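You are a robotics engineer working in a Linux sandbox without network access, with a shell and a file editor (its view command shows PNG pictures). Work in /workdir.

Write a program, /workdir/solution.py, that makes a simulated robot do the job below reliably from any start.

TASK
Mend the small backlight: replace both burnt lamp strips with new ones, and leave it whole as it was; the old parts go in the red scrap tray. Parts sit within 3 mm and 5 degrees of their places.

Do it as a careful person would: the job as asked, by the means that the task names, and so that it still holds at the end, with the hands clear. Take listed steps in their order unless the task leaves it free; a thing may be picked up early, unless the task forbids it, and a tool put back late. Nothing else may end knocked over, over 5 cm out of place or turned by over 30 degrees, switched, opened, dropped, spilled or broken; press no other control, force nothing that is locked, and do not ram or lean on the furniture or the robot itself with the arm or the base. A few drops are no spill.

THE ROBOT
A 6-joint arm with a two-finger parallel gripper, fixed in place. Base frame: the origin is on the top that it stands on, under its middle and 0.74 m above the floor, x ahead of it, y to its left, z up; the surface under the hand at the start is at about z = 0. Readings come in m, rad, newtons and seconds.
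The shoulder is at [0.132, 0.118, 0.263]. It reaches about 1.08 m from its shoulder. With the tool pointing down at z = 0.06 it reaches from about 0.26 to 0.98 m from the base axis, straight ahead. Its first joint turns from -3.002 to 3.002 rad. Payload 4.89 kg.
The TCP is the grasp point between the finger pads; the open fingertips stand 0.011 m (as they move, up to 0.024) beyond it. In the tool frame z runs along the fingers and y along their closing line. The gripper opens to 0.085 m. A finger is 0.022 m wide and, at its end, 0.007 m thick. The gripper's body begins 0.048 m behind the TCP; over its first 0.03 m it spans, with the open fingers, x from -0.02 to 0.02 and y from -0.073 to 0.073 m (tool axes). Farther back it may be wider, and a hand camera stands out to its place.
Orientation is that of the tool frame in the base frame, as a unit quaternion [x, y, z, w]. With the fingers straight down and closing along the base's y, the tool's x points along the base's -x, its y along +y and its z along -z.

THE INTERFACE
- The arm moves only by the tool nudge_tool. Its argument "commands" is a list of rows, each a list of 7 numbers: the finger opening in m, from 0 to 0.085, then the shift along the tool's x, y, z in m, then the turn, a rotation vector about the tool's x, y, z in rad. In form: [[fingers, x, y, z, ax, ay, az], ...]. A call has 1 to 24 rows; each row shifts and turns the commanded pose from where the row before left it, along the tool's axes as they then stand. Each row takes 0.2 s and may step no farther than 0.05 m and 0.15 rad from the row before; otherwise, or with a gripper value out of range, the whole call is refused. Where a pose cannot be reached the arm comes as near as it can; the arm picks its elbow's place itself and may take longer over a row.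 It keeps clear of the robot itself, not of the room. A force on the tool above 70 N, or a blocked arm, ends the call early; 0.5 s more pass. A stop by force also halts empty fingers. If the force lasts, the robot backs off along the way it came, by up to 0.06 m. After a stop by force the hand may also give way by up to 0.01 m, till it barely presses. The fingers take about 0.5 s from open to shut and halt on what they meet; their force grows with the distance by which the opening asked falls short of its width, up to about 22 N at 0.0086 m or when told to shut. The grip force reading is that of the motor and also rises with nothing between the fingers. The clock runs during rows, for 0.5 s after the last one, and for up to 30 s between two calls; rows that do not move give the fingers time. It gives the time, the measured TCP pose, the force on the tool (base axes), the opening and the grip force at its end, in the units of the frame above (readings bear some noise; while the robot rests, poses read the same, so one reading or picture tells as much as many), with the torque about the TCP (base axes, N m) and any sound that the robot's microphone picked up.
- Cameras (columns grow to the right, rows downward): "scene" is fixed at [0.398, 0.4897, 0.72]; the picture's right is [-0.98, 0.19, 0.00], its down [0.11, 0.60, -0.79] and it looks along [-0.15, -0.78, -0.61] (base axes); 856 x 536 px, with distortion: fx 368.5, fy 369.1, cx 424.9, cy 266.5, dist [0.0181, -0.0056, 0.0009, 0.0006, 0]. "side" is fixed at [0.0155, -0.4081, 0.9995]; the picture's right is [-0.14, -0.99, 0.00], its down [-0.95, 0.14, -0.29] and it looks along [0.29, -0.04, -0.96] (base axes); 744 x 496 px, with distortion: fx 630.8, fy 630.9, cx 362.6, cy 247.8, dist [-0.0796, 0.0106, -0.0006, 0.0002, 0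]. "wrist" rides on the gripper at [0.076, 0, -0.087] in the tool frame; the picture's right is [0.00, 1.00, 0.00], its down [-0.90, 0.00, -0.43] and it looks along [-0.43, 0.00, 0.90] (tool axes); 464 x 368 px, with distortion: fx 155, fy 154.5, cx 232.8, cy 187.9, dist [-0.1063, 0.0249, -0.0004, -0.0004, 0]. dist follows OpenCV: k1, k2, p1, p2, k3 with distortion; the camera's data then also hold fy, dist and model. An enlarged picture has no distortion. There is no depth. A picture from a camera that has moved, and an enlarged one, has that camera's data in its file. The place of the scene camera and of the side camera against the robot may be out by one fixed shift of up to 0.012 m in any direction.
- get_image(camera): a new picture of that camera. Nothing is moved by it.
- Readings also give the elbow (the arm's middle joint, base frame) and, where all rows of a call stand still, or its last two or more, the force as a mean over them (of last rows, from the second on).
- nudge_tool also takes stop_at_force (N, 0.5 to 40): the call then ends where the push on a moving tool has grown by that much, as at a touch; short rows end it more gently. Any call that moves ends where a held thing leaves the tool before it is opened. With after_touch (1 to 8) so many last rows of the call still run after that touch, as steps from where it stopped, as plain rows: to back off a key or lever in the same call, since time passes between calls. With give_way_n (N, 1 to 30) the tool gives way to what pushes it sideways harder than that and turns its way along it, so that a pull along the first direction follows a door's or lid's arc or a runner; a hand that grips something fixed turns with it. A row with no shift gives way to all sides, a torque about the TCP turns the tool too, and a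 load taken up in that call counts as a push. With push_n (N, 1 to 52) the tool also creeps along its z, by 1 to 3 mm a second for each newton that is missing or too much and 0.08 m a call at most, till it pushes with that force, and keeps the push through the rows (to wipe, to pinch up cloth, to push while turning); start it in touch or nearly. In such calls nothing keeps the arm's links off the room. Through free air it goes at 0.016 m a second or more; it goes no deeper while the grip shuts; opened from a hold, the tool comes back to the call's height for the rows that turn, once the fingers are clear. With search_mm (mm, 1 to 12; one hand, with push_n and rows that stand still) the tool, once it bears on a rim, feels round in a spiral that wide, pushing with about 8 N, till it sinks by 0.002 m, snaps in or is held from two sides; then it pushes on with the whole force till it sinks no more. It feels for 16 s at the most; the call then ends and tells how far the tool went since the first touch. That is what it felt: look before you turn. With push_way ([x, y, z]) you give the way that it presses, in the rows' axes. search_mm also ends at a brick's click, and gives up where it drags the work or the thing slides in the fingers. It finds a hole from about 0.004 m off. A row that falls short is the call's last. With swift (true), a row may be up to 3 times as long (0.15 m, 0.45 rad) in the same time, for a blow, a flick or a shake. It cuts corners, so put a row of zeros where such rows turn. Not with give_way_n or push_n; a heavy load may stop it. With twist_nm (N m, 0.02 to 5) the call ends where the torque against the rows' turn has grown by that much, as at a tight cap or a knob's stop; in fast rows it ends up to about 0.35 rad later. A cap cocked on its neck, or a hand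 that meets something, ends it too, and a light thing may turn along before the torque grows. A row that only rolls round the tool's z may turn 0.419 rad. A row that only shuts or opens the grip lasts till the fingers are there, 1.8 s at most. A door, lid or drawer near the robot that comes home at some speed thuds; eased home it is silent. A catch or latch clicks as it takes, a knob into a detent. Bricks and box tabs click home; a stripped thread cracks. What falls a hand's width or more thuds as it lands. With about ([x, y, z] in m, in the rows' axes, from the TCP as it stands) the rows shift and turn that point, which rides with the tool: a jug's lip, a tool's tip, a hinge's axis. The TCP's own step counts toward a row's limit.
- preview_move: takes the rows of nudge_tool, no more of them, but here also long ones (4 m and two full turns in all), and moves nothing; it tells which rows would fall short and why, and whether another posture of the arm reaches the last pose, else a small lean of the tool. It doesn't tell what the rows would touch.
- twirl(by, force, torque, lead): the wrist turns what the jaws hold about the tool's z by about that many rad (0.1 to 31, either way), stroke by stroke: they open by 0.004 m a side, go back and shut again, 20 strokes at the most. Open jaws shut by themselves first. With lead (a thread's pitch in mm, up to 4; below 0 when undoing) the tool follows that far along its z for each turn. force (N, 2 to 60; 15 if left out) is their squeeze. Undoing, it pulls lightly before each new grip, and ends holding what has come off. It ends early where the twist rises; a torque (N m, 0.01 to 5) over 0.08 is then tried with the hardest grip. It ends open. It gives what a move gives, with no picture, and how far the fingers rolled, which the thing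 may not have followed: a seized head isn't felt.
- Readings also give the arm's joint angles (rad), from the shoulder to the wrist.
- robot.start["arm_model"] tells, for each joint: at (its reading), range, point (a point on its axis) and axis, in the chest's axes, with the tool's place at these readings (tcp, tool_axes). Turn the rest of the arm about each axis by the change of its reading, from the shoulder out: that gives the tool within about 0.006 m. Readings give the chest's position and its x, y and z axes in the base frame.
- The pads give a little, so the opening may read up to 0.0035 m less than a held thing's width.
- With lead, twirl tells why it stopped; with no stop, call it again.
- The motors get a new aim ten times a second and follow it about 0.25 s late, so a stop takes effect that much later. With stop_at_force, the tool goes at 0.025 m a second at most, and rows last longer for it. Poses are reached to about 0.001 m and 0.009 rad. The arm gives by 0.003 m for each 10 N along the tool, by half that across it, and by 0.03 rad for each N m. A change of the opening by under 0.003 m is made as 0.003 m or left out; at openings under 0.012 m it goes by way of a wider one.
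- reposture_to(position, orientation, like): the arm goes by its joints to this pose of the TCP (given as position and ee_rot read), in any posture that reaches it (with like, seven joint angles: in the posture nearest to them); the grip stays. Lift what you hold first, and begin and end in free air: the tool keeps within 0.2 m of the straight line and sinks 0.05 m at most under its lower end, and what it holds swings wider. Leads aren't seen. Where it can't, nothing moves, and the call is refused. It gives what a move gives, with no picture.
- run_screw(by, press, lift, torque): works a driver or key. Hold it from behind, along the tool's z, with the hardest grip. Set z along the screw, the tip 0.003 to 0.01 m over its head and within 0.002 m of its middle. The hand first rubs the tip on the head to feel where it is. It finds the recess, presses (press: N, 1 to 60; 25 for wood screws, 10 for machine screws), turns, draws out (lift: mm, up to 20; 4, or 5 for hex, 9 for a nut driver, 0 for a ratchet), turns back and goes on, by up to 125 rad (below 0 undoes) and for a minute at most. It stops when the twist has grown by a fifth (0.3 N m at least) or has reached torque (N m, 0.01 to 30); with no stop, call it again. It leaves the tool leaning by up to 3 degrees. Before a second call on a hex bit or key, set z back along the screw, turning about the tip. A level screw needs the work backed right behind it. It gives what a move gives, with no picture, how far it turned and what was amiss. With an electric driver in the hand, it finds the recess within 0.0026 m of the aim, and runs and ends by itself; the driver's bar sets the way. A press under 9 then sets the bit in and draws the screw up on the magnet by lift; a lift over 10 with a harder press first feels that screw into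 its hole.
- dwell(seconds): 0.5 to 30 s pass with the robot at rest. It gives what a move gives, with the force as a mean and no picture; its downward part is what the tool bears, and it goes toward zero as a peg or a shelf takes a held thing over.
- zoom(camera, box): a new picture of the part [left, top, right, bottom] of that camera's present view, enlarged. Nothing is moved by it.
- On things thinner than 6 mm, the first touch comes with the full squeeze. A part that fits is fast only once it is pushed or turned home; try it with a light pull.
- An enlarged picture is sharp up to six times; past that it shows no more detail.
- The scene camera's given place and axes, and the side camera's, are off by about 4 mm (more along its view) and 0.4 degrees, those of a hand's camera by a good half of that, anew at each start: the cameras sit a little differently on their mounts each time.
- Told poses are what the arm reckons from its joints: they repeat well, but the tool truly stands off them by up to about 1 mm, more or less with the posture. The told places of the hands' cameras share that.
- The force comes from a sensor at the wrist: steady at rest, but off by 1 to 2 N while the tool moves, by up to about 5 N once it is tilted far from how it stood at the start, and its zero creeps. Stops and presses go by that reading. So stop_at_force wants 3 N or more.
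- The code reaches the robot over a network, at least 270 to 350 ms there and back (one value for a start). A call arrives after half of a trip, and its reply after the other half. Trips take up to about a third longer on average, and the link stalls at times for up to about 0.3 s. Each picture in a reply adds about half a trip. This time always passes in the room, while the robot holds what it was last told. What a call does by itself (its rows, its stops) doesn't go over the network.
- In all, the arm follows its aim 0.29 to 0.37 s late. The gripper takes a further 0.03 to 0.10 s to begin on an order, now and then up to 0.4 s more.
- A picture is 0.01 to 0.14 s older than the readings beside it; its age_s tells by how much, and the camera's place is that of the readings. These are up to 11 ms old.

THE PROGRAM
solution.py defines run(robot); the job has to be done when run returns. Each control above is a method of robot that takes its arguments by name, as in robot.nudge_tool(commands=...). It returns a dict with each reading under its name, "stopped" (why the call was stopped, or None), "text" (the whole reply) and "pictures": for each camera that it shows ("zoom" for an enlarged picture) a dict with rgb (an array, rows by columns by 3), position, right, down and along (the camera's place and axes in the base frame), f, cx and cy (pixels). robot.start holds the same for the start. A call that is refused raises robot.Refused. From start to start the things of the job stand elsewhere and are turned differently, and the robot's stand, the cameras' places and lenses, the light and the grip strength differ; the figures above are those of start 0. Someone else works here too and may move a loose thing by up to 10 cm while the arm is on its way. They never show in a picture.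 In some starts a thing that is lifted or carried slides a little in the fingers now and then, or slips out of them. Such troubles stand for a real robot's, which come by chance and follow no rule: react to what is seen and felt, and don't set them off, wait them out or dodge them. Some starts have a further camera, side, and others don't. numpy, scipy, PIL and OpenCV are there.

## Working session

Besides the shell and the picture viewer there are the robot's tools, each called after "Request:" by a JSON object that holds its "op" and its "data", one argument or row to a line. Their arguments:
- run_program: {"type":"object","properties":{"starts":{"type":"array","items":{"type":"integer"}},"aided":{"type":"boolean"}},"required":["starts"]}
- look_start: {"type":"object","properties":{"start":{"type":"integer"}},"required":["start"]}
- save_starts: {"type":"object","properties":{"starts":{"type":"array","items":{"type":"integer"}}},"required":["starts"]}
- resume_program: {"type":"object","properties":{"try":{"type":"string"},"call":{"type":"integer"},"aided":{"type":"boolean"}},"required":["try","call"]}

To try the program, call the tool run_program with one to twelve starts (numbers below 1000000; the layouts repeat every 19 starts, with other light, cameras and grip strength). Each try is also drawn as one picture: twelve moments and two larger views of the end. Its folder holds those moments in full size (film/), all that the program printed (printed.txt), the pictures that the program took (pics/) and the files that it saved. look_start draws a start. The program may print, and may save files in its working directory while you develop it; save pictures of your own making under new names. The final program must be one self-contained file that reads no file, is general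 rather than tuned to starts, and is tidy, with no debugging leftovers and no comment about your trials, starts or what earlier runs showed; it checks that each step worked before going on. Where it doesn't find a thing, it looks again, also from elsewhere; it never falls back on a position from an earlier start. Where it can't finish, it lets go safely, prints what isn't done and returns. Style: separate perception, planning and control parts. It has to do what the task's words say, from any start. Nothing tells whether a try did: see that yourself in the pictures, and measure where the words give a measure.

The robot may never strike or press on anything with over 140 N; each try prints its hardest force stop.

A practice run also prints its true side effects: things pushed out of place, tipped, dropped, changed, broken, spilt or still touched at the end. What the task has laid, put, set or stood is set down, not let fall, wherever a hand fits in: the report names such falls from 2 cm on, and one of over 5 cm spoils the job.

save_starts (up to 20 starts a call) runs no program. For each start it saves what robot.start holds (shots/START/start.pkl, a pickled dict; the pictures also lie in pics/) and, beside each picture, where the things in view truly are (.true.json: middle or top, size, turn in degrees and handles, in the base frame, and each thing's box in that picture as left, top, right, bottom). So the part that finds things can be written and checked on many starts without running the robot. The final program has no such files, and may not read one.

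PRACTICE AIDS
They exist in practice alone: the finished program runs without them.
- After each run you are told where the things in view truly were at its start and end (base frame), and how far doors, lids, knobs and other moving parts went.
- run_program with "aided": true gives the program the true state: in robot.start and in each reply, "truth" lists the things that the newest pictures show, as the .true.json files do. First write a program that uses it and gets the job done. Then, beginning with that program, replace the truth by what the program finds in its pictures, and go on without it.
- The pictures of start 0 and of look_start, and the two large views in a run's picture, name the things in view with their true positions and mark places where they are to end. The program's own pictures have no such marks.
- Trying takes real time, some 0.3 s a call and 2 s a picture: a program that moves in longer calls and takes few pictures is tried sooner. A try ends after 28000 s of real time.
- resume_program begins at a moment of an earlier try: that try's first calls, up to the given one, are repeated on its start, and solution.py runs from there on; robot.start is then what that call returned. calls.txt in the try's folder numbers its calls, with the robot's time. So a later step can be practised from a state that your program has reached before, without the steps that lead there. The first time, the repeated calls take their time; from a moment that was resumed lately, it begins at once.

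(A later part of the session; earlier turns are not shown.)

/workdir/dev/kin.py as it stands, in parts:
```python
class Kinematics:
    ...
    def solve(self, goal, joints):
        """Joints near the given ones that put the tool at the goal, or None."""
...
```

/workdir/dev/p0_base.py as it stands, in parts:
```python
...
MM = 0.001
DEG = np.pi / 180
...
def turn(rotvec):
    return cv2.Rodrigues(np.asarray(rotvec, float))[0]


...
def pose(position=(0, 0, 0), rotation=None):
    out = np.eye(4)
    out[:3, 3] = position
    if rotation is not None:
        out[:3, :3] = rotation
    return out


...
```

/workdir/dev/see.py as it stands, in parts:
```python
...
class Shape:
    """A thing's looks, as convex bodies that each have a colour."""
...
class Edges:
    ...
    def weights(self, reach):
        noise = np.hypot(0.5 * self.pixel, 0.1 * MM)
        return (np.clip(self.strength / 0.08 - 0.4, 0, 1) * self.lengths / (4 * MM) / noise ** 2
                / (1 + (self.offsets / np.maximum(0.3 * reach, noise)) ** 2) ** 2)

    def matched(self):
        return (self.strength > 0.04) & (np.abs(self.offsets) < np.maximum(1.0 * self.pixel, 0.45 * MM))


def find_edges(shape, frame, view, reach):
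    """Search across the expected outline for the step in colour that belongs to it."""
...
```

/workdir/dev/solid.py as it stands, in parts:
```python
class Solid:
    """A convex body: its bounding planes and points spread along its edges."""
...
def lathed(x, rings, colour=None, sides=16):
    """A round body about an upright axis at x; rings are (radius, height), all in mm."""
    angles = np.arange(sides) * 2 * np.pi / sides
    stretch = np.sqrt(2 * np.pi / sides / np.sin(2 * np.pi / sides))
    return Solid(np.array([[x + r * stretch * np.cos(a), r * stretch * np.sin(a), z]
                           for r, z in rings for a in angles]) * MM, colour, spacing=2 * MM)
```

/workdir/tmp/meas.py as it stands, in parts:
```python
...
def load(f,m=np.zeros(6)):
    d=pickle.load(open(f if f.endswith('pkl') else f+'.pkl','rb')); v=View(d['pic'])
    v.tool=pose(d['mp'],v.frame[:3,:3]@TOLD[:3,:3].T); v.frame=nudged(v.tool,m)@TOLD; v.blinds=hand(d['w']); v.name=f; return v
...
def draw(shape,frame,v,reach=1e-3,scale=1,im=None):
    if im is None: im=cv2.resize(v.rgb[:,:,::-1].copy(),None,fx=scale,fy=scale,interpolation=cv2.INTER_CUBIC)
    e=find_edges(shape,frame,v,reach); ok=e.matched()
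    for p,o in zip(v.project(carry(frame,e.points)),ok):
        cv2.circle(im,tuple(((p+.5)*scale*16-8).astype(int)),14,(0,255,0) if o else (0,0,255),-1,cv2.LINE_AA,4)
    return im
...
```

View /workdir/tmp/m.png

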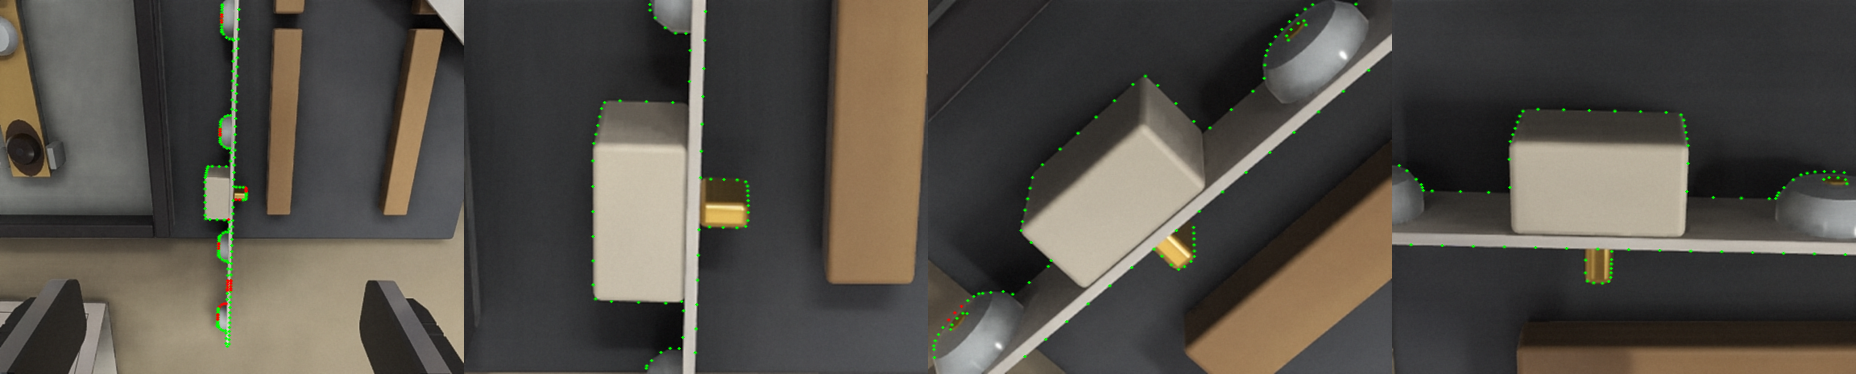

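```bash
cd /workdir; cat > tmp/meas3.py <<'EOF'
exec(open('tmp/meas.py').read().split("if __name__")[0])
poses,mounts=pickle.load(open('tmp/meas2.pkl','rb'))
m=mounts[0].copy(); m[2]=0.0024
B=pose([0.2915,-0.5197,0],turn(-90*DEG*Z))
L=lambda *n:[load('runs/008_start18/'+f,m) for f in n]
ims=[]
def pfit(name,make,P0,V,T,sig=3,reaches=(4,3,3,2,2,1.5,1,1,1),show=(0,)):
    P0=np.array(P0,float);P=P0.copy()
    for reach in np.array(reaches)*MM:
        S=make(P); Sd=[make(P+0.02*np.eye(len(P))[i]) for i in range(len(P))]; N=np.eye(len(P))/sig**2; b=(P0-P)/sig**2
        for v in V:
            e=find_edges(S,T,v,reach); w=e.weights(reach)*1e-6; D=np.zeros((len(w),len(P)))
            for i,s2 in enumerate(Sd):
                for o in set(e.owner):
                    sel=e.owner==o; D[sel,i]=((s2.solids[o].corners@e.normals[sel].T).max(0)-(S.solids[o].corners@e.normals[sel].T).max(0))/0.02*1e3
            N+=(D.T*w)@D; b+=(D.T*w)@(e.offsets*1e3)
        P=P+np.linalg.solve(N,b)
    print(name,P,'+-',np.sqrt(np.diag(np.linalg.inv(N))).round(1),np.array([find_edges(make(P),T,v,.001).matched().mean() for v in V]))
    for i in show: ims.append(draw(make(P),T,V[i]))
    return P
def at(s,x,y): return Solid(s.corners+[x*MM,y*MM,0],s.colour,2*MM)
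peg=lambda p:Shape([at(lathed(0,[(p[2],p[3]),(p[2],p[4])],'blue'),p[0],p[1]),at(lathed(0,[(p[5],p[4]),(p[6],p[7])],'blue',12),p[0],p[1])])
pfit('peg',peg,[-50,-56,6.5,23,35,4,1.2,45],L(*[c+'_0' for c in 'ABCDEF'],'L_0','M_0'),B,show=(1,))
pfit('peg standing',peg,[-99,38,6.5,21,33,4,1.2,43],L('L_4','L_0','M_0'),B)
blk=lambda p:Shape([box(p[0:2],p[2:4],(p[5],p[4]),'tan')]+[at(lathed(0,[(p[6],p[4]),(p[6],p[4]+.1)],'black',12),p[7+i],p[9]) for i in(0,1)])
pfit('block',blk,[-345,-255,-124,-94,20,8,3,-325,-275,-109],L('G_0','H_0','I_0','G_2','H_2'),B,show=(0,1))
hole=lambda p:Shape([at(lathed(0,[(p[3],p[2]),(p[3],p[2]+.1)],'dark',12),p[0],p[1])])
pfit('ridge hole',hole,[-150,-56,21.5,2.5],L('L_2','M_2'),B)
pfit('socket',lambda p:Shape([box(p[0:2],p[2:4],(13,p[4]),'black')]),[-161,-139,-11,11,21.5],L('L_1','M_1'),B)
pfit('bus',lambda p:Shape([box((p[0],p[1]),p[2:4],(p[4]-.5,p[4]),'green')]),[-175,175,-9,9,13],L('L_0','M_0','L_1','M_1','J_0','K_0'),B,show=())
pfit('tray',lambda p:Shape([box(p[0:2],p[2:4],(8,p[4]),'red')]),[247.5,362.5,-122.5,122.5,34],L('J_0','K_0'),B,show=())
V6=[load(f,mounts[1]+[0,0,-0.0019,0,0,0]) for f in sorted(glob.glob('runs/005_start6/o?.pkl'))]
pfit('rail',lambda p:Shape([box((p[0]-p[1],p[0]+p[1]),p[2:4],(8,p[4]),'tan'),box((p[0]-p[1],p[0]+p[1]),(p[5],p[6]),(8,p[4]),'tan')]),[-270,6,29,115,18,-65,21],V6,pose([0.292,-0.52,0],turn(-90*DEG*Z)),show=(0,1))
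cv2.imwrite('tmp/m.png',np.vstack([np.hstack(ims[:4]),np.hstack(ims[4:8])]))
EOF
python3 tmp/meas3.py
```

```text
peg [-50.06 -56.03   6.3   23.13  35.7    2.67   1.17  45.4 ] +- [0.  0.  0.  0.1 0.1 0.4 0.4 0.7] [1.   0.98 1.   1.   1.   0.98 0.96  nan]
peg standing [-98.81  38.99   6.44  20.99  33.36   3.73   1.05  43.22] +- [0.6 0.9 0.1 1.8 1.6 0.8 1.  1.9] [1.   0.85  nan]
block [-344.58 -252.02 -126.16  -96.18   24.68   10.62    2.62 -326.55 -270.29 -111.16] +- [1.3 0.8 0.1 0.  0.4 0.1 0.1 0.3 0.2 0.1] [0.45 0.7  0.92 0.73 0.62]
ridge hole [-150.15  -56.     21.44    2.64] +- [0.1 0.1 0.2 0. ] [1. 1.]
socket [-159.98 -139.06  -11.06   11.1    21.8 ] +- [0.1 0.1 0.1 0.1 0.2] [0.37 0.93]
bus [-179.33  179.25   -8.87    8.91   15.38] +- [0.2 0.2 0.  0.  0.2] [0.59 0.53 0.61 0.6  0.   0.86]
tray [ 247.15  364.86 -124.94  123.37   30.33] +- [0.1 0.1 0.2 0.2 0.2] [0.92 0.47]
rail [-270.42    5.9    27.48  115.47   18.01  -65.     21.83] +- [0.  0.  0.1 0.1 0.2 3.  0.1] [0.94 0.96 0.95 0.97]/workdir/tmp/meas3.py:18: RuntimeWarning: Mean of empty slice.
  print(name,P,'+-',np.sqrt(np.diag(np.linalg.inv(N))).round(1),np.array([find_edges(make(P),T,v,.001).matched().mean() for v in V]))
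numpy/_core/_methods.py:144: RuntimeWarning: invalid value encountered in scalar divide
  ret = ret.dtype.type(ret / rcount)
```

View /workdir/tmp/m.png

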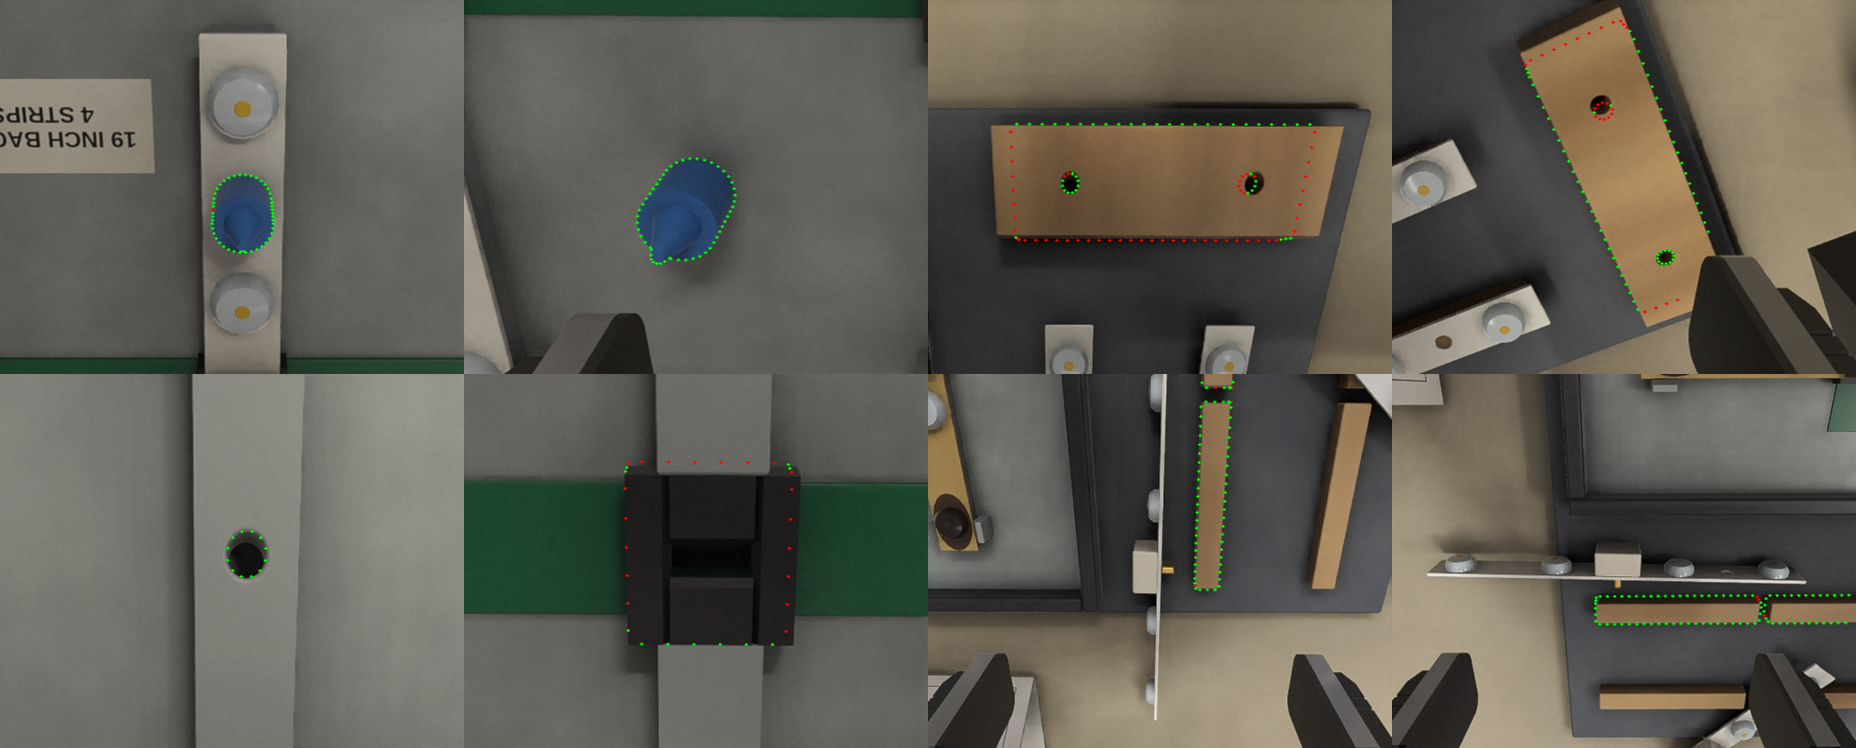

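```bash
cd /workdir; ls; ls dev tmp runs; cat dev/p0_base.py; cat dev/kin.py
```

```text
dev
pics
runs
shots
solution.py
start0
tmp
dev:
e1.py
e2.py
e3.py
e4.py
kin.py
lib0.py
lib1.py
p0_base.py
see.py
solid.py

runs:
002_start18
004_start18
005_start1
005_start18
005_start6
006_start1
007_start18
008_start18

tmp:
all_scene.png
all_side.png
ba.py
ls.py
m.png
meas.pkl
meas.py
meas2.pkl
meas2.py
meas3.py
mont.py
tri.py
"""Mend the small backlight: swap both burnt lamp strips for new ones.

For each burnt strip the robot parks its spacer peg in the wooden block, lays
the strip in the scrap tray, plugs a new strip in and pushes the peg home again.

The file has five parts: geometry, perception, planning, control and the job.
Lengths are in metres, angles in radians and poses are 4 x 4 matrices.
"""
import itertools
from dataclasses import dataclass, field

import cv2
import numpy as np
from scipy import ndimage
from scipy.spatial import ConvexHull
from scipy.spatial.transform import Rotation

# ======================================================================
# Geometry
# ======================================================================

MM = 0.001
DEG = np.pi / 180
X, Y, Z = np.eye(3)


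class Trouble(Exception):
    """A step did not work out as it should."""


def unit(v):
    v = np.asarray(v, float)
    return v / np.maximum(np.linalg.norm(v, axis=-1, keepdims=True), 1e-12)


def turn(rotvec):
    return cv2.Rodrigues(np.asarray(rotvec, float))[0]


def rotvec(matrix):
    return Rotation.from_matrix(matrix[:3, :3]).as_rotvec()


def pose(position=(0, 0, 0), rotation=None):
    out = np.eye(4)
    out[:3, 3] = position
    if rotation is not None:
        out[:3, :3] = rotation
    return out


def spin(axis, angle):
    return pose(rotation=turn(np.asarray(axis, float) * angle))


def inverse(frame):
    return pose(-frame[:3, :3].T @ frame[:3, 3], frame[:3, :3].T)


def carry(frame, points):
    """Points given in a frame, as seen from outside that frame."""
    return np.asarray(points, float) @ frame[:3, :3].T + frame[:3, 3]


def shifted(frame, step):
    return pose(frame[:3, 3] + step, frame[:3, :3])


def nudged(frame, change):
    """The frame moved by three shifts and three turns along its own axes."""
    return frame @ pose(change[:3], turn(change[3:6]))


def gap(first, second):
    """Distance and angle between two poses."""
    return (np.linalg.norm(first[:3, 3] - second[:3, 3]),
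            np.linalg.norm(rotvec(first[:3, :3].T @ second[:3, :3])))


def angle_between(a, b):
    return np.arccos(np.clip(unit(a) @ unit(b), -1, 1))


def swing(a, b):
    """Rotation vector of the shortest turn that takes direction a to b."""
    return unit(np.cross(a, b)) * angle_between(a, b)


def wrapped(angle):
    return (angle + np.pi) % (2 * np.pi) - np.pi


def heading(angle):
    return np.array([np.cos(angle), np.sin(angle), 0.0])


def frame_from(position, x_axis, z_axis):
    z = unit(z_axis)
    x = unit(np.asarray(x_axis, float) - (np.asarray(x_axis, float) @ z) * z)
    return pose(position, np.column_stack([x, np.cross(z, x), z]))


class Kinematics:
    """The arm's joints, for foreseeing its posture along a way."""

    def __init__(self, start):
        model = start["arm_model"]
        chest = pose(start["chest position"], np.array(start["chest axes"]).T)
        self.used = [i for i, axis in enumerate(model["axis"]) if any(axis)]
        self.rest = np.array(model["at"])[self.used]
        self.limits = np.array(model["range"])[self.used]
        self.points = carry(chest, np.array(model["point"])[self.used])
        self.axes = unit(np.array(model["axis"])[self.used] @ chest[:3, :3].T)
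        tool = Rotation.from_matrix(np.array(model["tool_axes"]).T).as_matrix()
        self.tool = chest @ pose(model["tcp"], tool)
        self.pivot = self.points[0] * [1, 1, 0]

    def forward(self, joints):
        """Tool pose, and a point and the direction of each joint's axis."""
        frame, points, axes = np.eye(4), [], []
        for point, axis, angle in zip(self.points, self.axes, joints - self.rest):
            points.append(carry(frame, point))
            axes.append(frame[:3, :3] @ axis)
            rotation = turn(axis * angle)
            frame = frame @ pose(point - rotation @ point, rotation)
        return frame @ self.tool, np.array(points), np.array(axes)

    def solve(self, goal, joints):
        """Joints near the given ones that put the tool at the goal, or None."""
        for _ in range(30):
            tool, points, axes = self.forward(joints)
            error = np.r_[goal[:3, 3] - tool[:3, 3], cv2.Rodrigues(goal[:3, :3] @ tool[:3, :3].T)[0].ravel()]
            if np.abs(error).max() < 3e-4:
                return joints
            jacobian = np.vstack([np.cross(axes, tool[:3, 3] - points).T, axes.T])
            step = np.linalg.solve(jacobian.T @ jacobian + 1e-5 * np.eye(len(joints)), jacobian.T @ error)
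            joints = joints + step * min(1.0, 0.4 / np.abs(step).max())
        return None

    def trace(self, way, joints):
        """The joints at each pose of a way, or None if one of them runs out."""
        out = []
        for goal in way:
            joints = self.solve(goal, joints)
            if joints is None or np.any(joints < self.limits[:, 0] + 0.04) or np.any(joints > self.limits[:, 1] - 0.04):
                return None
            out.append(joints)
        return out


def straight(start, goal, step=0.03, turn_step=0.12):
    """Poses along a straight line, the start left out."""
    distance, angle = gap(start, goal)
    count = max(1, int(np.ceil(distance / step)), int(np.ceil(angle / turn_step)))
    change = rotvec(start[:3, :3].T @ goal[:3, :3])
    return [pose(start[:3, 3] + t * (goal[:3, 3] - start[:3, 3]), start[:3, :3] @ turn(t * change))
            for t in np.arange(1, count + 1) / count]


def sweep(start, goal, pivot, extra_turn=0.0, step=0.035, turn_step=0.13):
    """Poses on an arc round the arm's base; the hand may roll the long way round."""
    lean = swing(start[:3, 2], goal[:3, 2])
    rest = (turn(lean) @ start[:3, :3]).T @ goal[:3, :3]
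    roll = np.arctan2(rest[1, 0], rest[0, 0]) + extra_turn
    ends = np.array([start[:3, 3], goal[:3, 3]]) - pivot
    radius, bearing = np.hypot(ends[:, 0], ends[:, 1]), np.arctan2(ends[:, 1], ends[:, 0])
    round_by = wrapped(bearing[1] - bearing[0])
    length = np.linalg.norm([radius.max() * round_by, radius[1] - radius[0], ends[1, 2] - ends[0, 2]])
    count = max(1, int(np.ceil(length / step)), int(np.ceil(np.hypot(roll, np.linalg.norm(lean)) / turn_step)))
    return [pose(pivot + heading(bearing[0] + t * round_by) * np.interp(t, [0, 1], radius)
                 + Z * np.interp(t, [0, 1], ends[:, 2]),
                 turn(t * lean) @ start[:3, :3] @ turn(t * roll * Z))
            for t in np.arange(1, count + 1) / count]
```

```bash
cd /workdir; cat dev/solid.py; cat dev/see.py; cat dev/lib1.py; cat tmp/meas.py; cat tmp/mont.py tmp/ls.py
```

```text
class Solid:
    """A convex body: its bounding planes and points spread along its edges."""

    def __init__(self, corners, colour=None, spacing=3 * MM):
        self.corners, self.colour = np.asarray(corners, float), colour
        hull = ConvexHull(self.corners)
        self.planes = np.unique(hull.equations.round(6), axis=0)
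        edges = []
        for face, neighbours in enumerate(hull.neighbors if colour else []):
            for skip, other in enumerate(neighbours):
                normals = hull.equations[[face, other], :3]
                if other < face or normals[0] @ normals[1] > 0.9999:
                    continue
                a, b = self.corners[np.delete(hull.simplices[face], skip)]
                length = np.linalg.norm(b - a)
                count = int(np.ceil(length / spacing)) if length > 0.35 * MM else 0
                edges += [np.r_[a + (i + 0.5) / count * (b - a), unit(b - a), normals.ravel(), length / count]
                          for i in range(count)]
        self.edges = np.array(edges).reshape(-1, 13)

    def crossing(self, origin, ends):
        """How far along each line from origin to end it enters the body; inf for a miss."""
        outside = self.planes[:, :3] @ origin + self.planes[:, 3]
        rate = (ends - origin) @ self.planes[:, :3].T
        at = -outside / np.where(np.abs(rate) < 1e-12, 1e-12, rate)
        enter = np.where(rate < 0, at, -np.inf).max(axis=1)
        leave = np.where(rate >= 0, at, np.inf).min(axis=1)
        return np.where((enter < leave) & (leave > 0), enter, np.inf)

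    def clearance(self, points):
        """A lower bound on each point's distance from the body; below zero inside."""
        return (points @ self.planes[:, :3].T + self.planes[:, 3]).max(axis=-1)


def box(xs, ys, zs, colour=None, bevel=0.0, spacing=4 * MM):
    """A cuboid between the given bounds in mm, its edges bevelled if asked."""
    corners = np.array(list(itertools.product(xs, ys, zs)), float)
    inward = np.sign(corners.mean(axis=0) - corners) * bevel
    return Solid(np.vstack([corners + inward * keep for keep in 1 - np.eye(3)]) * MM, colour, spacing=spacing)


def lathed(x, rings, colour=None, sides=16):
    """A round body about an upright axis at x; rings are (radius, height), all in mm."""
    angles = np.arange(sides) * 2 * np.pi / sides
    stretch = np.sqrt(2 * np.pi / sides / np.sin(2 * np.pi / sides))
    return Solid(np.array([[x + r * stretch * np.cos(a), r * stretch * np.sin(a), z]
                           for r, z in rings for a in angles]) * MM, colour, spacing=2 * MM)


COLOURS = {
    "white": lambda r, g, b: np.minimum(np.minimum(r, g), b),
    "dark": lambda r, g, b: -np.minimum(np.minimum(r, g), b),
    "black": lambda r, g, b: -r,
    "yellow": lambda r, g, b: (r + g) / 2 - b,
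    "tan": lambda r, g, b: r - b,
    "blue": lambda r, g, b: b - (3 * r + g) / 4,
    "red": lambda r, g, b: r - (g + b) / 2,
    "green": lambda r, g, b: g - (3 * r + b) / 4,
}


class View:
    """One picture and the camera that took it."""

    def __init__(self, picture, tool=None, blinds=()):
        self.rgb = np.asarray(picture["rgb"])
        axes = np.column_stack([picture["right"], picture["down"], picture["along"]])
        self.frame = pose(picture["position"], Rotation.from_matrix(axes).as_matrix())
        self.focal = np.array([picture["f"], picture.get("fy", picture["f"])])
        self.centre = np.array([picture["cx"], picture["cy"]])
        self.lens = np.asarray(picture.get("dist", np.zeros(5)))
        self.size = np.array(self.rgb.shape[1::-1])
        self.tool, self.blinds = tool, blinds
        self.maps = {}

    def project(self, points):
        """Pixels of points in the base frame; far outside for those out of sight."""
        local = carry(inverse(self.frame), points)
        flat = local[..., :2] / np.maximum(local[..., 2:], 1e-3)
        square = np.minimum((flat ** 2).sum(axis=-1, keepdims=True), 4.0)
        return flat * (1 + self.lens[0] * square + self.lens[1] * square ** 2) * self.focal + self.centre

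    def rays(self, pixels):
        flat = (np.asarray(pixels, float) - self.centre) / self.focal
        return unit(np.concatenate([flat, np.ones_like(flat[..., :1])], axis=-1) @ self.frame[:3, :3].T)

    def on_level(self, pixels, height):
        rays, eye = self.rays(pixels), self.frame[:3, 3]
        return eye + rays * (height - eye[2]) / np.minimum(rays[..., 2:], -1e-3)

    def sees(self, points, border=3):
        """Which points lie in the picture and are not hidden by the hand."""
        pixels = self.project(points)
        seen = np.all((pixels > border) & (pixels < self.size - 1 - border), axis=-1)
        if self.blinds:
            to_tool = inverse(self.tool)
            eye, ends = carry(to_tool, self.frame[:3, 3]), carry(to_tool, points).reshape(-1, 3)
            for blind in self.blinds:
                seen &= (blind.crossing(eye, ends) > 1).reshape(seen.shape)
        return seen

    def map(self, colour):
        """How strongly each pixel has a colour, on a scale that the light's strength leaves alone."""
        if colour not in self.maps:
            levels = np.log(cv2.GaussianBlur(self.rgb.astype(np.float32), (0, 0), 0.7) + 30)
            self.maps[colour] = COLOURS[colour](*np.moveaxis(levels, -1, 0))
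        return self.maps[colour]

    def sample(self, colour, points):
        pixels = self.project(points)
        return ndimage.map_coordinates(self.map(colour), [pixels[..., 1], pixels[..., 0]], order=1, mode="nearest")


class Shape:
    """A thing's looks, as convex bodies that each have a colour."""

    def __init__(self, solids):
        self.solids = solids
        self.edges = np.vstack([s.edges for s in solids])
        self.owner = np.concatenate([np.full(len(s.edges), i) for i, s in enumerate(solids)])
        self.colours = np.array([str(s.colour) for s in solids])
        self.corners = np.vstack([s.corners for s in solids])

    def outline(self, eye):
        """Points of the visible outlines, with outward normals, lengths and owners."""
        points, tangents, first, second = (self.edges[:, i:i + 3] for i in range(0, 12, 3))
        rays = unit(points - eye)
        rim = (np.einsum("ij,ij->i", first, rays) < 0) != (np.einsum("ij,ij->i", second, rays) < 0)
        points, owner = points[rim], self.owner[rim]
        normals = np.cross(tangents[rim], rays[rim])
        lengths = self.edges[rim, 12] * np.linalg.norm(normals, axis=1)
        normals = unit(normals) * np.sign(np.einsum("ij,ij->i", normals, (first + second)[rim]))[:, None]
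        beside = points + 0.4 * MM * normals
        depth = np.array([s.crossing(eye, beside) for s in self.solids])
        depth[owner, np.arange(len(owner))] = np.inf
        nearest, behind = depth.min(axis=0), self.colours[depth.argmin(axis=0)]
        hidden = (nearest - 1) * np.linalg.norm(points - eye, axis=1) < -1.2 * MM
        keep = ~hidden & (np.isinf(nearest) | (behind != self.colours[owner]))
        return points[keep], normals[keep], lengths[keep], owner[keep]


@dataclass
class Edges:
    """Where a picture shows a shape's outline, against where it was expected."""
    points: np.ndarray
    normals: np.ndarray
    lengths: np.ndarray
    owner: np.ndarray
    offsets: np.ndarray
    strength: np.ndarray
    pixel: np.ndarray

    def weights(self, reach):
        noise = np.hypot(0.5 * self.pixel, 0.1 * MM)
        return (np.clip(self.strength / 0.08 - 0.4, 0, 1) * self.lengths / (4 * MM) / noise ** 2
                / (1 + (self.offsets / np.maximum(0.3 * reach, noise)) ** 2) ** 2)

    def matched(self):
        return (self.strength > 0.04) & (np.abs(self.offsets) < np.maximum(1.0 * self.pixel, 0.45 * MM))


def find_edges(shape, frame, view, reach):
    """Search across the expected outline for the step in colour that belongs to it."""
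    eye = carry(inverse(frame), view.frame[:3, 3])
    points, normals, lengths, owner = shape.outline(eye)
    seen = view.sees(carry(frame, points))
    points, normals, lengths, owner = points[seen], normals[seen], lengths[seen], owner[seen]
    pixel = carry(inverse(view.frame) @ frame, points)[:, 2] / view.focal[0]
    stride = np.maximum(0.6 * pixel, reach / 12)
    steps = np.arange(-14, 15)
    lines = carry(frame, points[:, None] + (stride[:, None] * steps)[..., None] * normals[:, None])
    values = np.zeros(lines.shape[:2])
    for colour in set(shape.colours[owner]):
        chosen = shape.colours[owner] == colour
        values[chosen] = view.sample(colour, lines[chosen])
    drop = (values[:, :-4] + values[:, 1:-3] - values[:, 3:-1] - values[:, 4:]) / 2
    spread = np.maximum(0.6 * reach, 1.5 * pixel) / stride
    peak = np.zeros(drop.shape, bool)
    peak[:, 1:-1] = (drop[:, 1:-1] >= drop[:, :-2]) & (drop[:, 1:-1] > drop[:, 2:])
    merit = np.where(peak, np.sqrt(np.maximum(drop, 0)), 0) * np.exp(-0.5 * (steps[2:-2] / spread[:, None]) ** 2)
    rows, best = np.arange(len(points)), np.clip(merit.argmax(axis=1), 1, drop.shape[1] - 2)
    before, top, after = (drop[rows, best + i] for i in (-1, 0, 1))
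    fraction = np.clip(0.5 * (after - before) / np.maximum(2 * top - before - after, 1e-6), -0.5, 0.5)
    return Edges(points, normals, lengths, owner, (steps[2:-2][best] + fraction) * stride,
                 np.where(merit[rows, best] > 0.005, top, 0), pixel)


def levers(points, normals):
    """How a small shift and turn of a frame moves its points along their normals."""
    return np.hstack([normals, np.cross(points, normals)])


def departure(reference, frame):
    change = inverse(reference) @ frame
    return np.r_[change[:3, 3], cv2.Rodrigues(change[:3, :3])[0].ravel()]


def fit_shape(shape, guess, views, doubt, reaches=(4, 3, 2, 1.5, 1, 0.7, 0.7)):
    """The pose near a guess at which a shape's outline meets the pictures' edges.

    doubt gives how far the guess may be out, as three shifts and three turns in
    its own axes; reaches are the search widths of the rounds, in mm.
    """
    frame, prior = guess, np.diag(1 / np.square(doubt))
    for reach in np.array(reaches) * MM:
        normal, right = prior.copy(), -prior @ departure(guess, frame)
        for view in views:
            edges = find_edges(shape, frame, view, reach)
            rows = levers(edges.points, edges.normals)
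            weighted = rows.T * edges.weights(reach)
            normal += weighted @ rows
            right += weighted @ edges.offsets
        frame = nudged(frame, np.linalg.solve(normal, right))
    return frame

import pickle
np.set_printoptions(precision=4,suppress=True,linewidth=200)
KNOWN={'stopped','text','clock','position','ee_rot','contact_force','ft_torque','width','gripper_force','joint angles','elbow','chest position','chest axes','truth','pictures',"joints allow a turn about the tool's z of"}
def down(p,d): return frame_from(p,[d[0],d[1],0],-Z)
class A:
    def __init__(s,robot):
        s.r=robot; s.k=Kinematics(robot.start); s.take(robot.start); s.aim=s.T; s.g=0.085; s.out=open('log.txt','w',buffering=1); s.cams=robot.start['pictures']
    def take(s,r):
        s.T=pose(r['position'],Rotation.from_quat(r['ee_rot']).as_matrix()); s.q=np.array(r['joint angles'])[s.k.used]; s.w=r['width']; s.last=r
    def rows(s,way):
        out=[];c=s.aim
        for T in way:
            d=inverse(c)@T; out.append([s.g,*map(float,d[:3,3]),*map(float,rotvec(d))]); c=T
        return out
    def follow(s,way,tag='',**kw):
        for i in range(0,len(way),24):
            r=s.r.nudge_tool(commands=s.rows(way[i:i+24]),**kw); s.take(r); s.aim=way[i:i+24][-1]
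            ex={k:v for k,v in r.items() if k not in KNOWN}
            if r['stopped'] or any('reach' in k for k in ex): break
        print(f"{tag:8s} t={r['clock']} p={s.T[:3,3]} err={(s.T-s.aim)[:3,3]*1e3} F={r['contact_force']} w={s.w} gf={r['gripper_force']} stop={r['stopped']}",ex,file=s.out)
        if r['stopped']: s.aim=s.T
        if any('reach' in k for k in ex): raise Trouble('short')
        return r
    def go(s,T,g=None,tag=''):
        if g is not None: s.g=g
        for e in (0,2*np.pi,-2*np.pi):
            way=sweep(s.aim,T,s.k.pivot,e)
            if s.k.trace(way,s.q) is not None: return s.follow(way+[T],tag)
        raise Trouble('no way')
    def line(s,d,g=None,step=0.02,hold=2,tag='',**kw):
        if g is not None: s.g=g
        T=shifted(s.aim,d); return s.follow(straight(s.aim,T,step)+[T]*hold,tag,**kw)
    def pic(s,name,cam='wrist',box=None):
        r=s.r.get_image(camera=cam) if box is None else s.r.zoom(camera=cam,box=[int(b) for b in box])
        p=r['pictures'][cam if box is None else 'zoom']
        cv2.imwrite(name+'.png',p['rgb'][:,:,::-1])
        pickle.dump(dict(pic=p,mp=s.T[:3,3],mR=s.T[:3,:3],truth=r.get('truth'),w=s.w,q=s.q),open(name+'.pkl','wb'))
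    def zoom_at(s,name,P,half,cam='wrist'):
        if cam=='wrist':
            C=carry(s.T,[0.076,0,-0.087]); M=np.array([[0,1,0],[-0.9025,0,-0.4308],[-0.4308,0,0.9025]])@s.T[:3,:3].T; c=s.cams['wrist']
        else:
            c=s.cams[cam]; C=c['position']; M=np.array([c['right'],c['down'],c['along']])
        f,cx,cy,k=c['f'],c['cx'],c['cy'],c['dist']; H,W=c['rgb'].shape[:2]
        Xc=M@(np.array(P)-C); x=Xc[:2]/Xc[2]; r2=x@x; x=x*(1+k[0]*r2+k[1]*r2*r2); u=x*f+[cx,cy]; h=half*f/Xc[2]
        b=np.clip([u[0]-h,u[1]-h*0.7,u[0]+h,u[1]+h*0.7],0,[W,H,W,H])
        if b[2]-b[0]>10 and b[3]-b[1]>10: s.pic(name,cam,b)
#RUN
import sys,pickle,glob,time
exec(''.join(open(f'/workdir/dev/{n}.py').read() for n in ['p0_base','solid','see']))
from scipy.optimize import least_squares
np.set_printoptions(precision=2,suppress=True,linewidth=200)
TOLD=pose([0.076,0,-0.0872],Rotation.from_matrix(np.array([[0,1,0],[-0.9027,0,-0.4303],[-0.4303,0,0.9027]]).T).as_matrix())
def hand(w):
    h=w/MM/2; tip=24-13*(w/0.085)**2.5
    return [box((-12,12),(s*(h-.5),s*(h+9)),(-20,tip+1)) for s in(1,-1)]+[box((-19,19),(s*(h+4),s*75),(-60,tip-10)) for s in(1,-1)]+[box((-30,30),(-75,75),(-120,-40))]
def load(f,m=np.zeros(6)):
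    d=pickle.load(open(f if f.endswith('pkl') else f+'.pkl','rb')); v=View(d['pic'])
    v.tool=pose(d['mp'],v.frame[:3,:3]@TOLD[:3,:3].T); v.frame=nudged(v.tool,m)@TOLD; v.blinds=hand(d['w']); v.name=f; return v
def strip(p):
    L,W,T,cl,cw,ch,bl,bw,bd,d1,d2,lr,lt,lh,dr,hx,hr=p
    s=[box((-L,L),(-W,W),(-T,0),'white'),box((-cl,cl),(-cw,cw),(0,ch),'white',bevel=0.6),box((-bl,bl),(-bw,bw),(-bd,-T),'yellow',bevel=0.5,spacing=2*MM)]
    for x in(-d2,-d1,d1,d2): s+=[lathed(x,[(lr,0),(lr,lh*.5),(lt,lh)],'white',12),lathed(x,[(dr,lh),(dr,lh+.2)],'yellow',8)]
    return Shape(s+[lathed(hx,[(hr,-T-.05),(hr,.05)],'dark',12)])
P0=np.array([93,9,1.6,12,9,12,1.8,5,8,31,79,7,5.5,5,1.6,56,2.9])
def draw(shape,frame,v,reach=1e-3,scale=1,im=None):
    if im is None: im=cv2.resize(v.rgb[:,:,::-1].copy(),None,fx=scale,fy=scale,interpolation=cv2.INTER_CUBIC)
    e=find_edges(shape,frame,v,reach); ok=e.matched()
    for p,o in zip(v.project(carry(frame,e.points)),ok):
        cv2.circle(im,tuple(((p+.5)*scale*16-8).astype(int)),14,(0,255,0) if o else (0,0,255),-1,cv2.LINE_AA,4)
    return im
if __name__=='__main__':
    m8=np.zeros(6); 
    sets=[([f for f in sorted(glob.glob('runs/008_start18/[A-F]_*.pkl'))],frame_from([0.292,-0.47,0.0235],-X,Z),0),
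          (sorted(glob.glob('runs/005_start6/[op]?.pkl')),pose([0.395,-0.277,0.017])@spin(Z,(-107-90)*DEG)@spin(X,-90*DEG)@pose([0,0,-0.002]),1),
          (sorted(glob.glob('runs/005_start1/[op][012].pkl')),pose([0.292,-0.125,0.012])@spin(Z,(194)*DEG)@spin(X,180*DEG),2)]
    S=strip(P0); poses=[s[1] for s in sets]; mounts=[np.zeros(6) for s in sets]; P=P0.copy()
    V=[[load(f) for f in s[0]] for s in sets]
    poses[1]=max([poses[1],poses[1]@spin(X,np.pi)],key=lambda T:sum(find_edges(S,fit_shape(S,T,[v],[.01]*3+[.2]*3),v,.001).matched().mean() for v in V[1]))
    for k in range(3):
        for reach in np.array([5,4,3,3,2,2,1.5,1,1,.7,.7,.7])*MM:
            pr=np.r_[np.ones(6)*1e2,1/np.array([.002]*3+[.004]*3)**2]; N=np.diag(pr); b=-pr*np.r_[np.zeros(6),mounts[k]]
            for v in V[k]:
                v.frame=nudged(v.tool,mounts[k])@TOLD; e=find_edges(S,poses[k],v,reach); t=inverse(v.tool)@poses[k]
                J=np.hstack([levers(e.points,e.normals),-levers(carry(t,e.points),e.normals@t[:3,:3].T)]); Wt=J.T*e.weights(reach)*0.05; N+=Wt@J; b+=Wt@e.offsets
            x=np.linalg.solve(N,b); poses[k]=nudged(poses[k],x[:6]); mounts[k]=mounts[k]+x[6:]
        print(k,poses[k][:3,3]*1e3,rotvec(poses[k])/DEG,mounts[k]*1e3,[round(find_edges(S,poses[k],v,.0007).matched().mean(),2) for v in V[k]])
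    pickle.dump((poses,mounts),open('tmp/meas.pkl','wb'))
    ims=[]
    for k,i in [(0,0),(0,4),(0,13),(1,4),(1,6),(1,7),(2,0),(2,5)]:
        v=V[k][i]; T=fit_shape(S,poses[k],[v],[.001]*3+[.005]*3); ims.append(draw(S,T,v))
    cv2.imwrite('tmp/m.png',np.vstack([np.hstack(ims[:4]),np.hstack(ims[4:])]))
import cv2,numpy as np,sys
# mont.py cols width files...
cols=int(sys.argv[1]); W=int(sys.argv[2]); ims=[]
for f in sys.argv[3:]:
    im=cv2.imread(f if f.endswith('.png') else f+'.png'); h=int(im.shape[0]*W/im.shape[1])
    im=cv2.resize(im,(W,h),interpolation=cv2.INTER_AREA if W<im.shape[1] else cv2.INTER_CUBIC); cv2.putText(im,f.split('/')[-1][:28],(4,16),0,0.5,(0,255,255),1); ims.append(im)
rows=[]
for i in range(0,len(ims),cols):
    r=ims[i:i+cols]; H=max(x.shape[0] for x in r)
    r=[np.pad(x,((0,H-x.shape[0]),(0,0),(0,0))) for x in r]+[np.zeros((H,W,3),np.uint8)]*(cols-len(r))
    rows.append(np.hstack(r))
cv2.imwrite('/workdir/tmp/m.png',np.vstack(rows))
import pickle,numpy as np,json,os,sys
for i in map(int,sys.argv[1:]):
    s=pickle.load(open(f'shots/{i}/start.pkl','rb'))
    seen={}
    for c in s['pictures']:
        for t in json.load(open(f'shots/{i}/pics/000_{c}.true.json'))['things']:
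            seen[(t['name'],tuple(t.get('centre',t.get('top'))))]=t
    b=[k[1] for k in seen if k[0]=='burnt lamp strip']
    tr=[(k[1],seen[k]['yaw']) for k in seen if k[0]=='scrap tray']
    print(i,i%19,''.join(c[:2] for c in s['pictures']),s['position'],tr,[(k[1],seen[k]['yaw'],seen[k]['tilt']) for k in seen if k[0]=='white lamp strip' and k[1][2]!=0.025])
```

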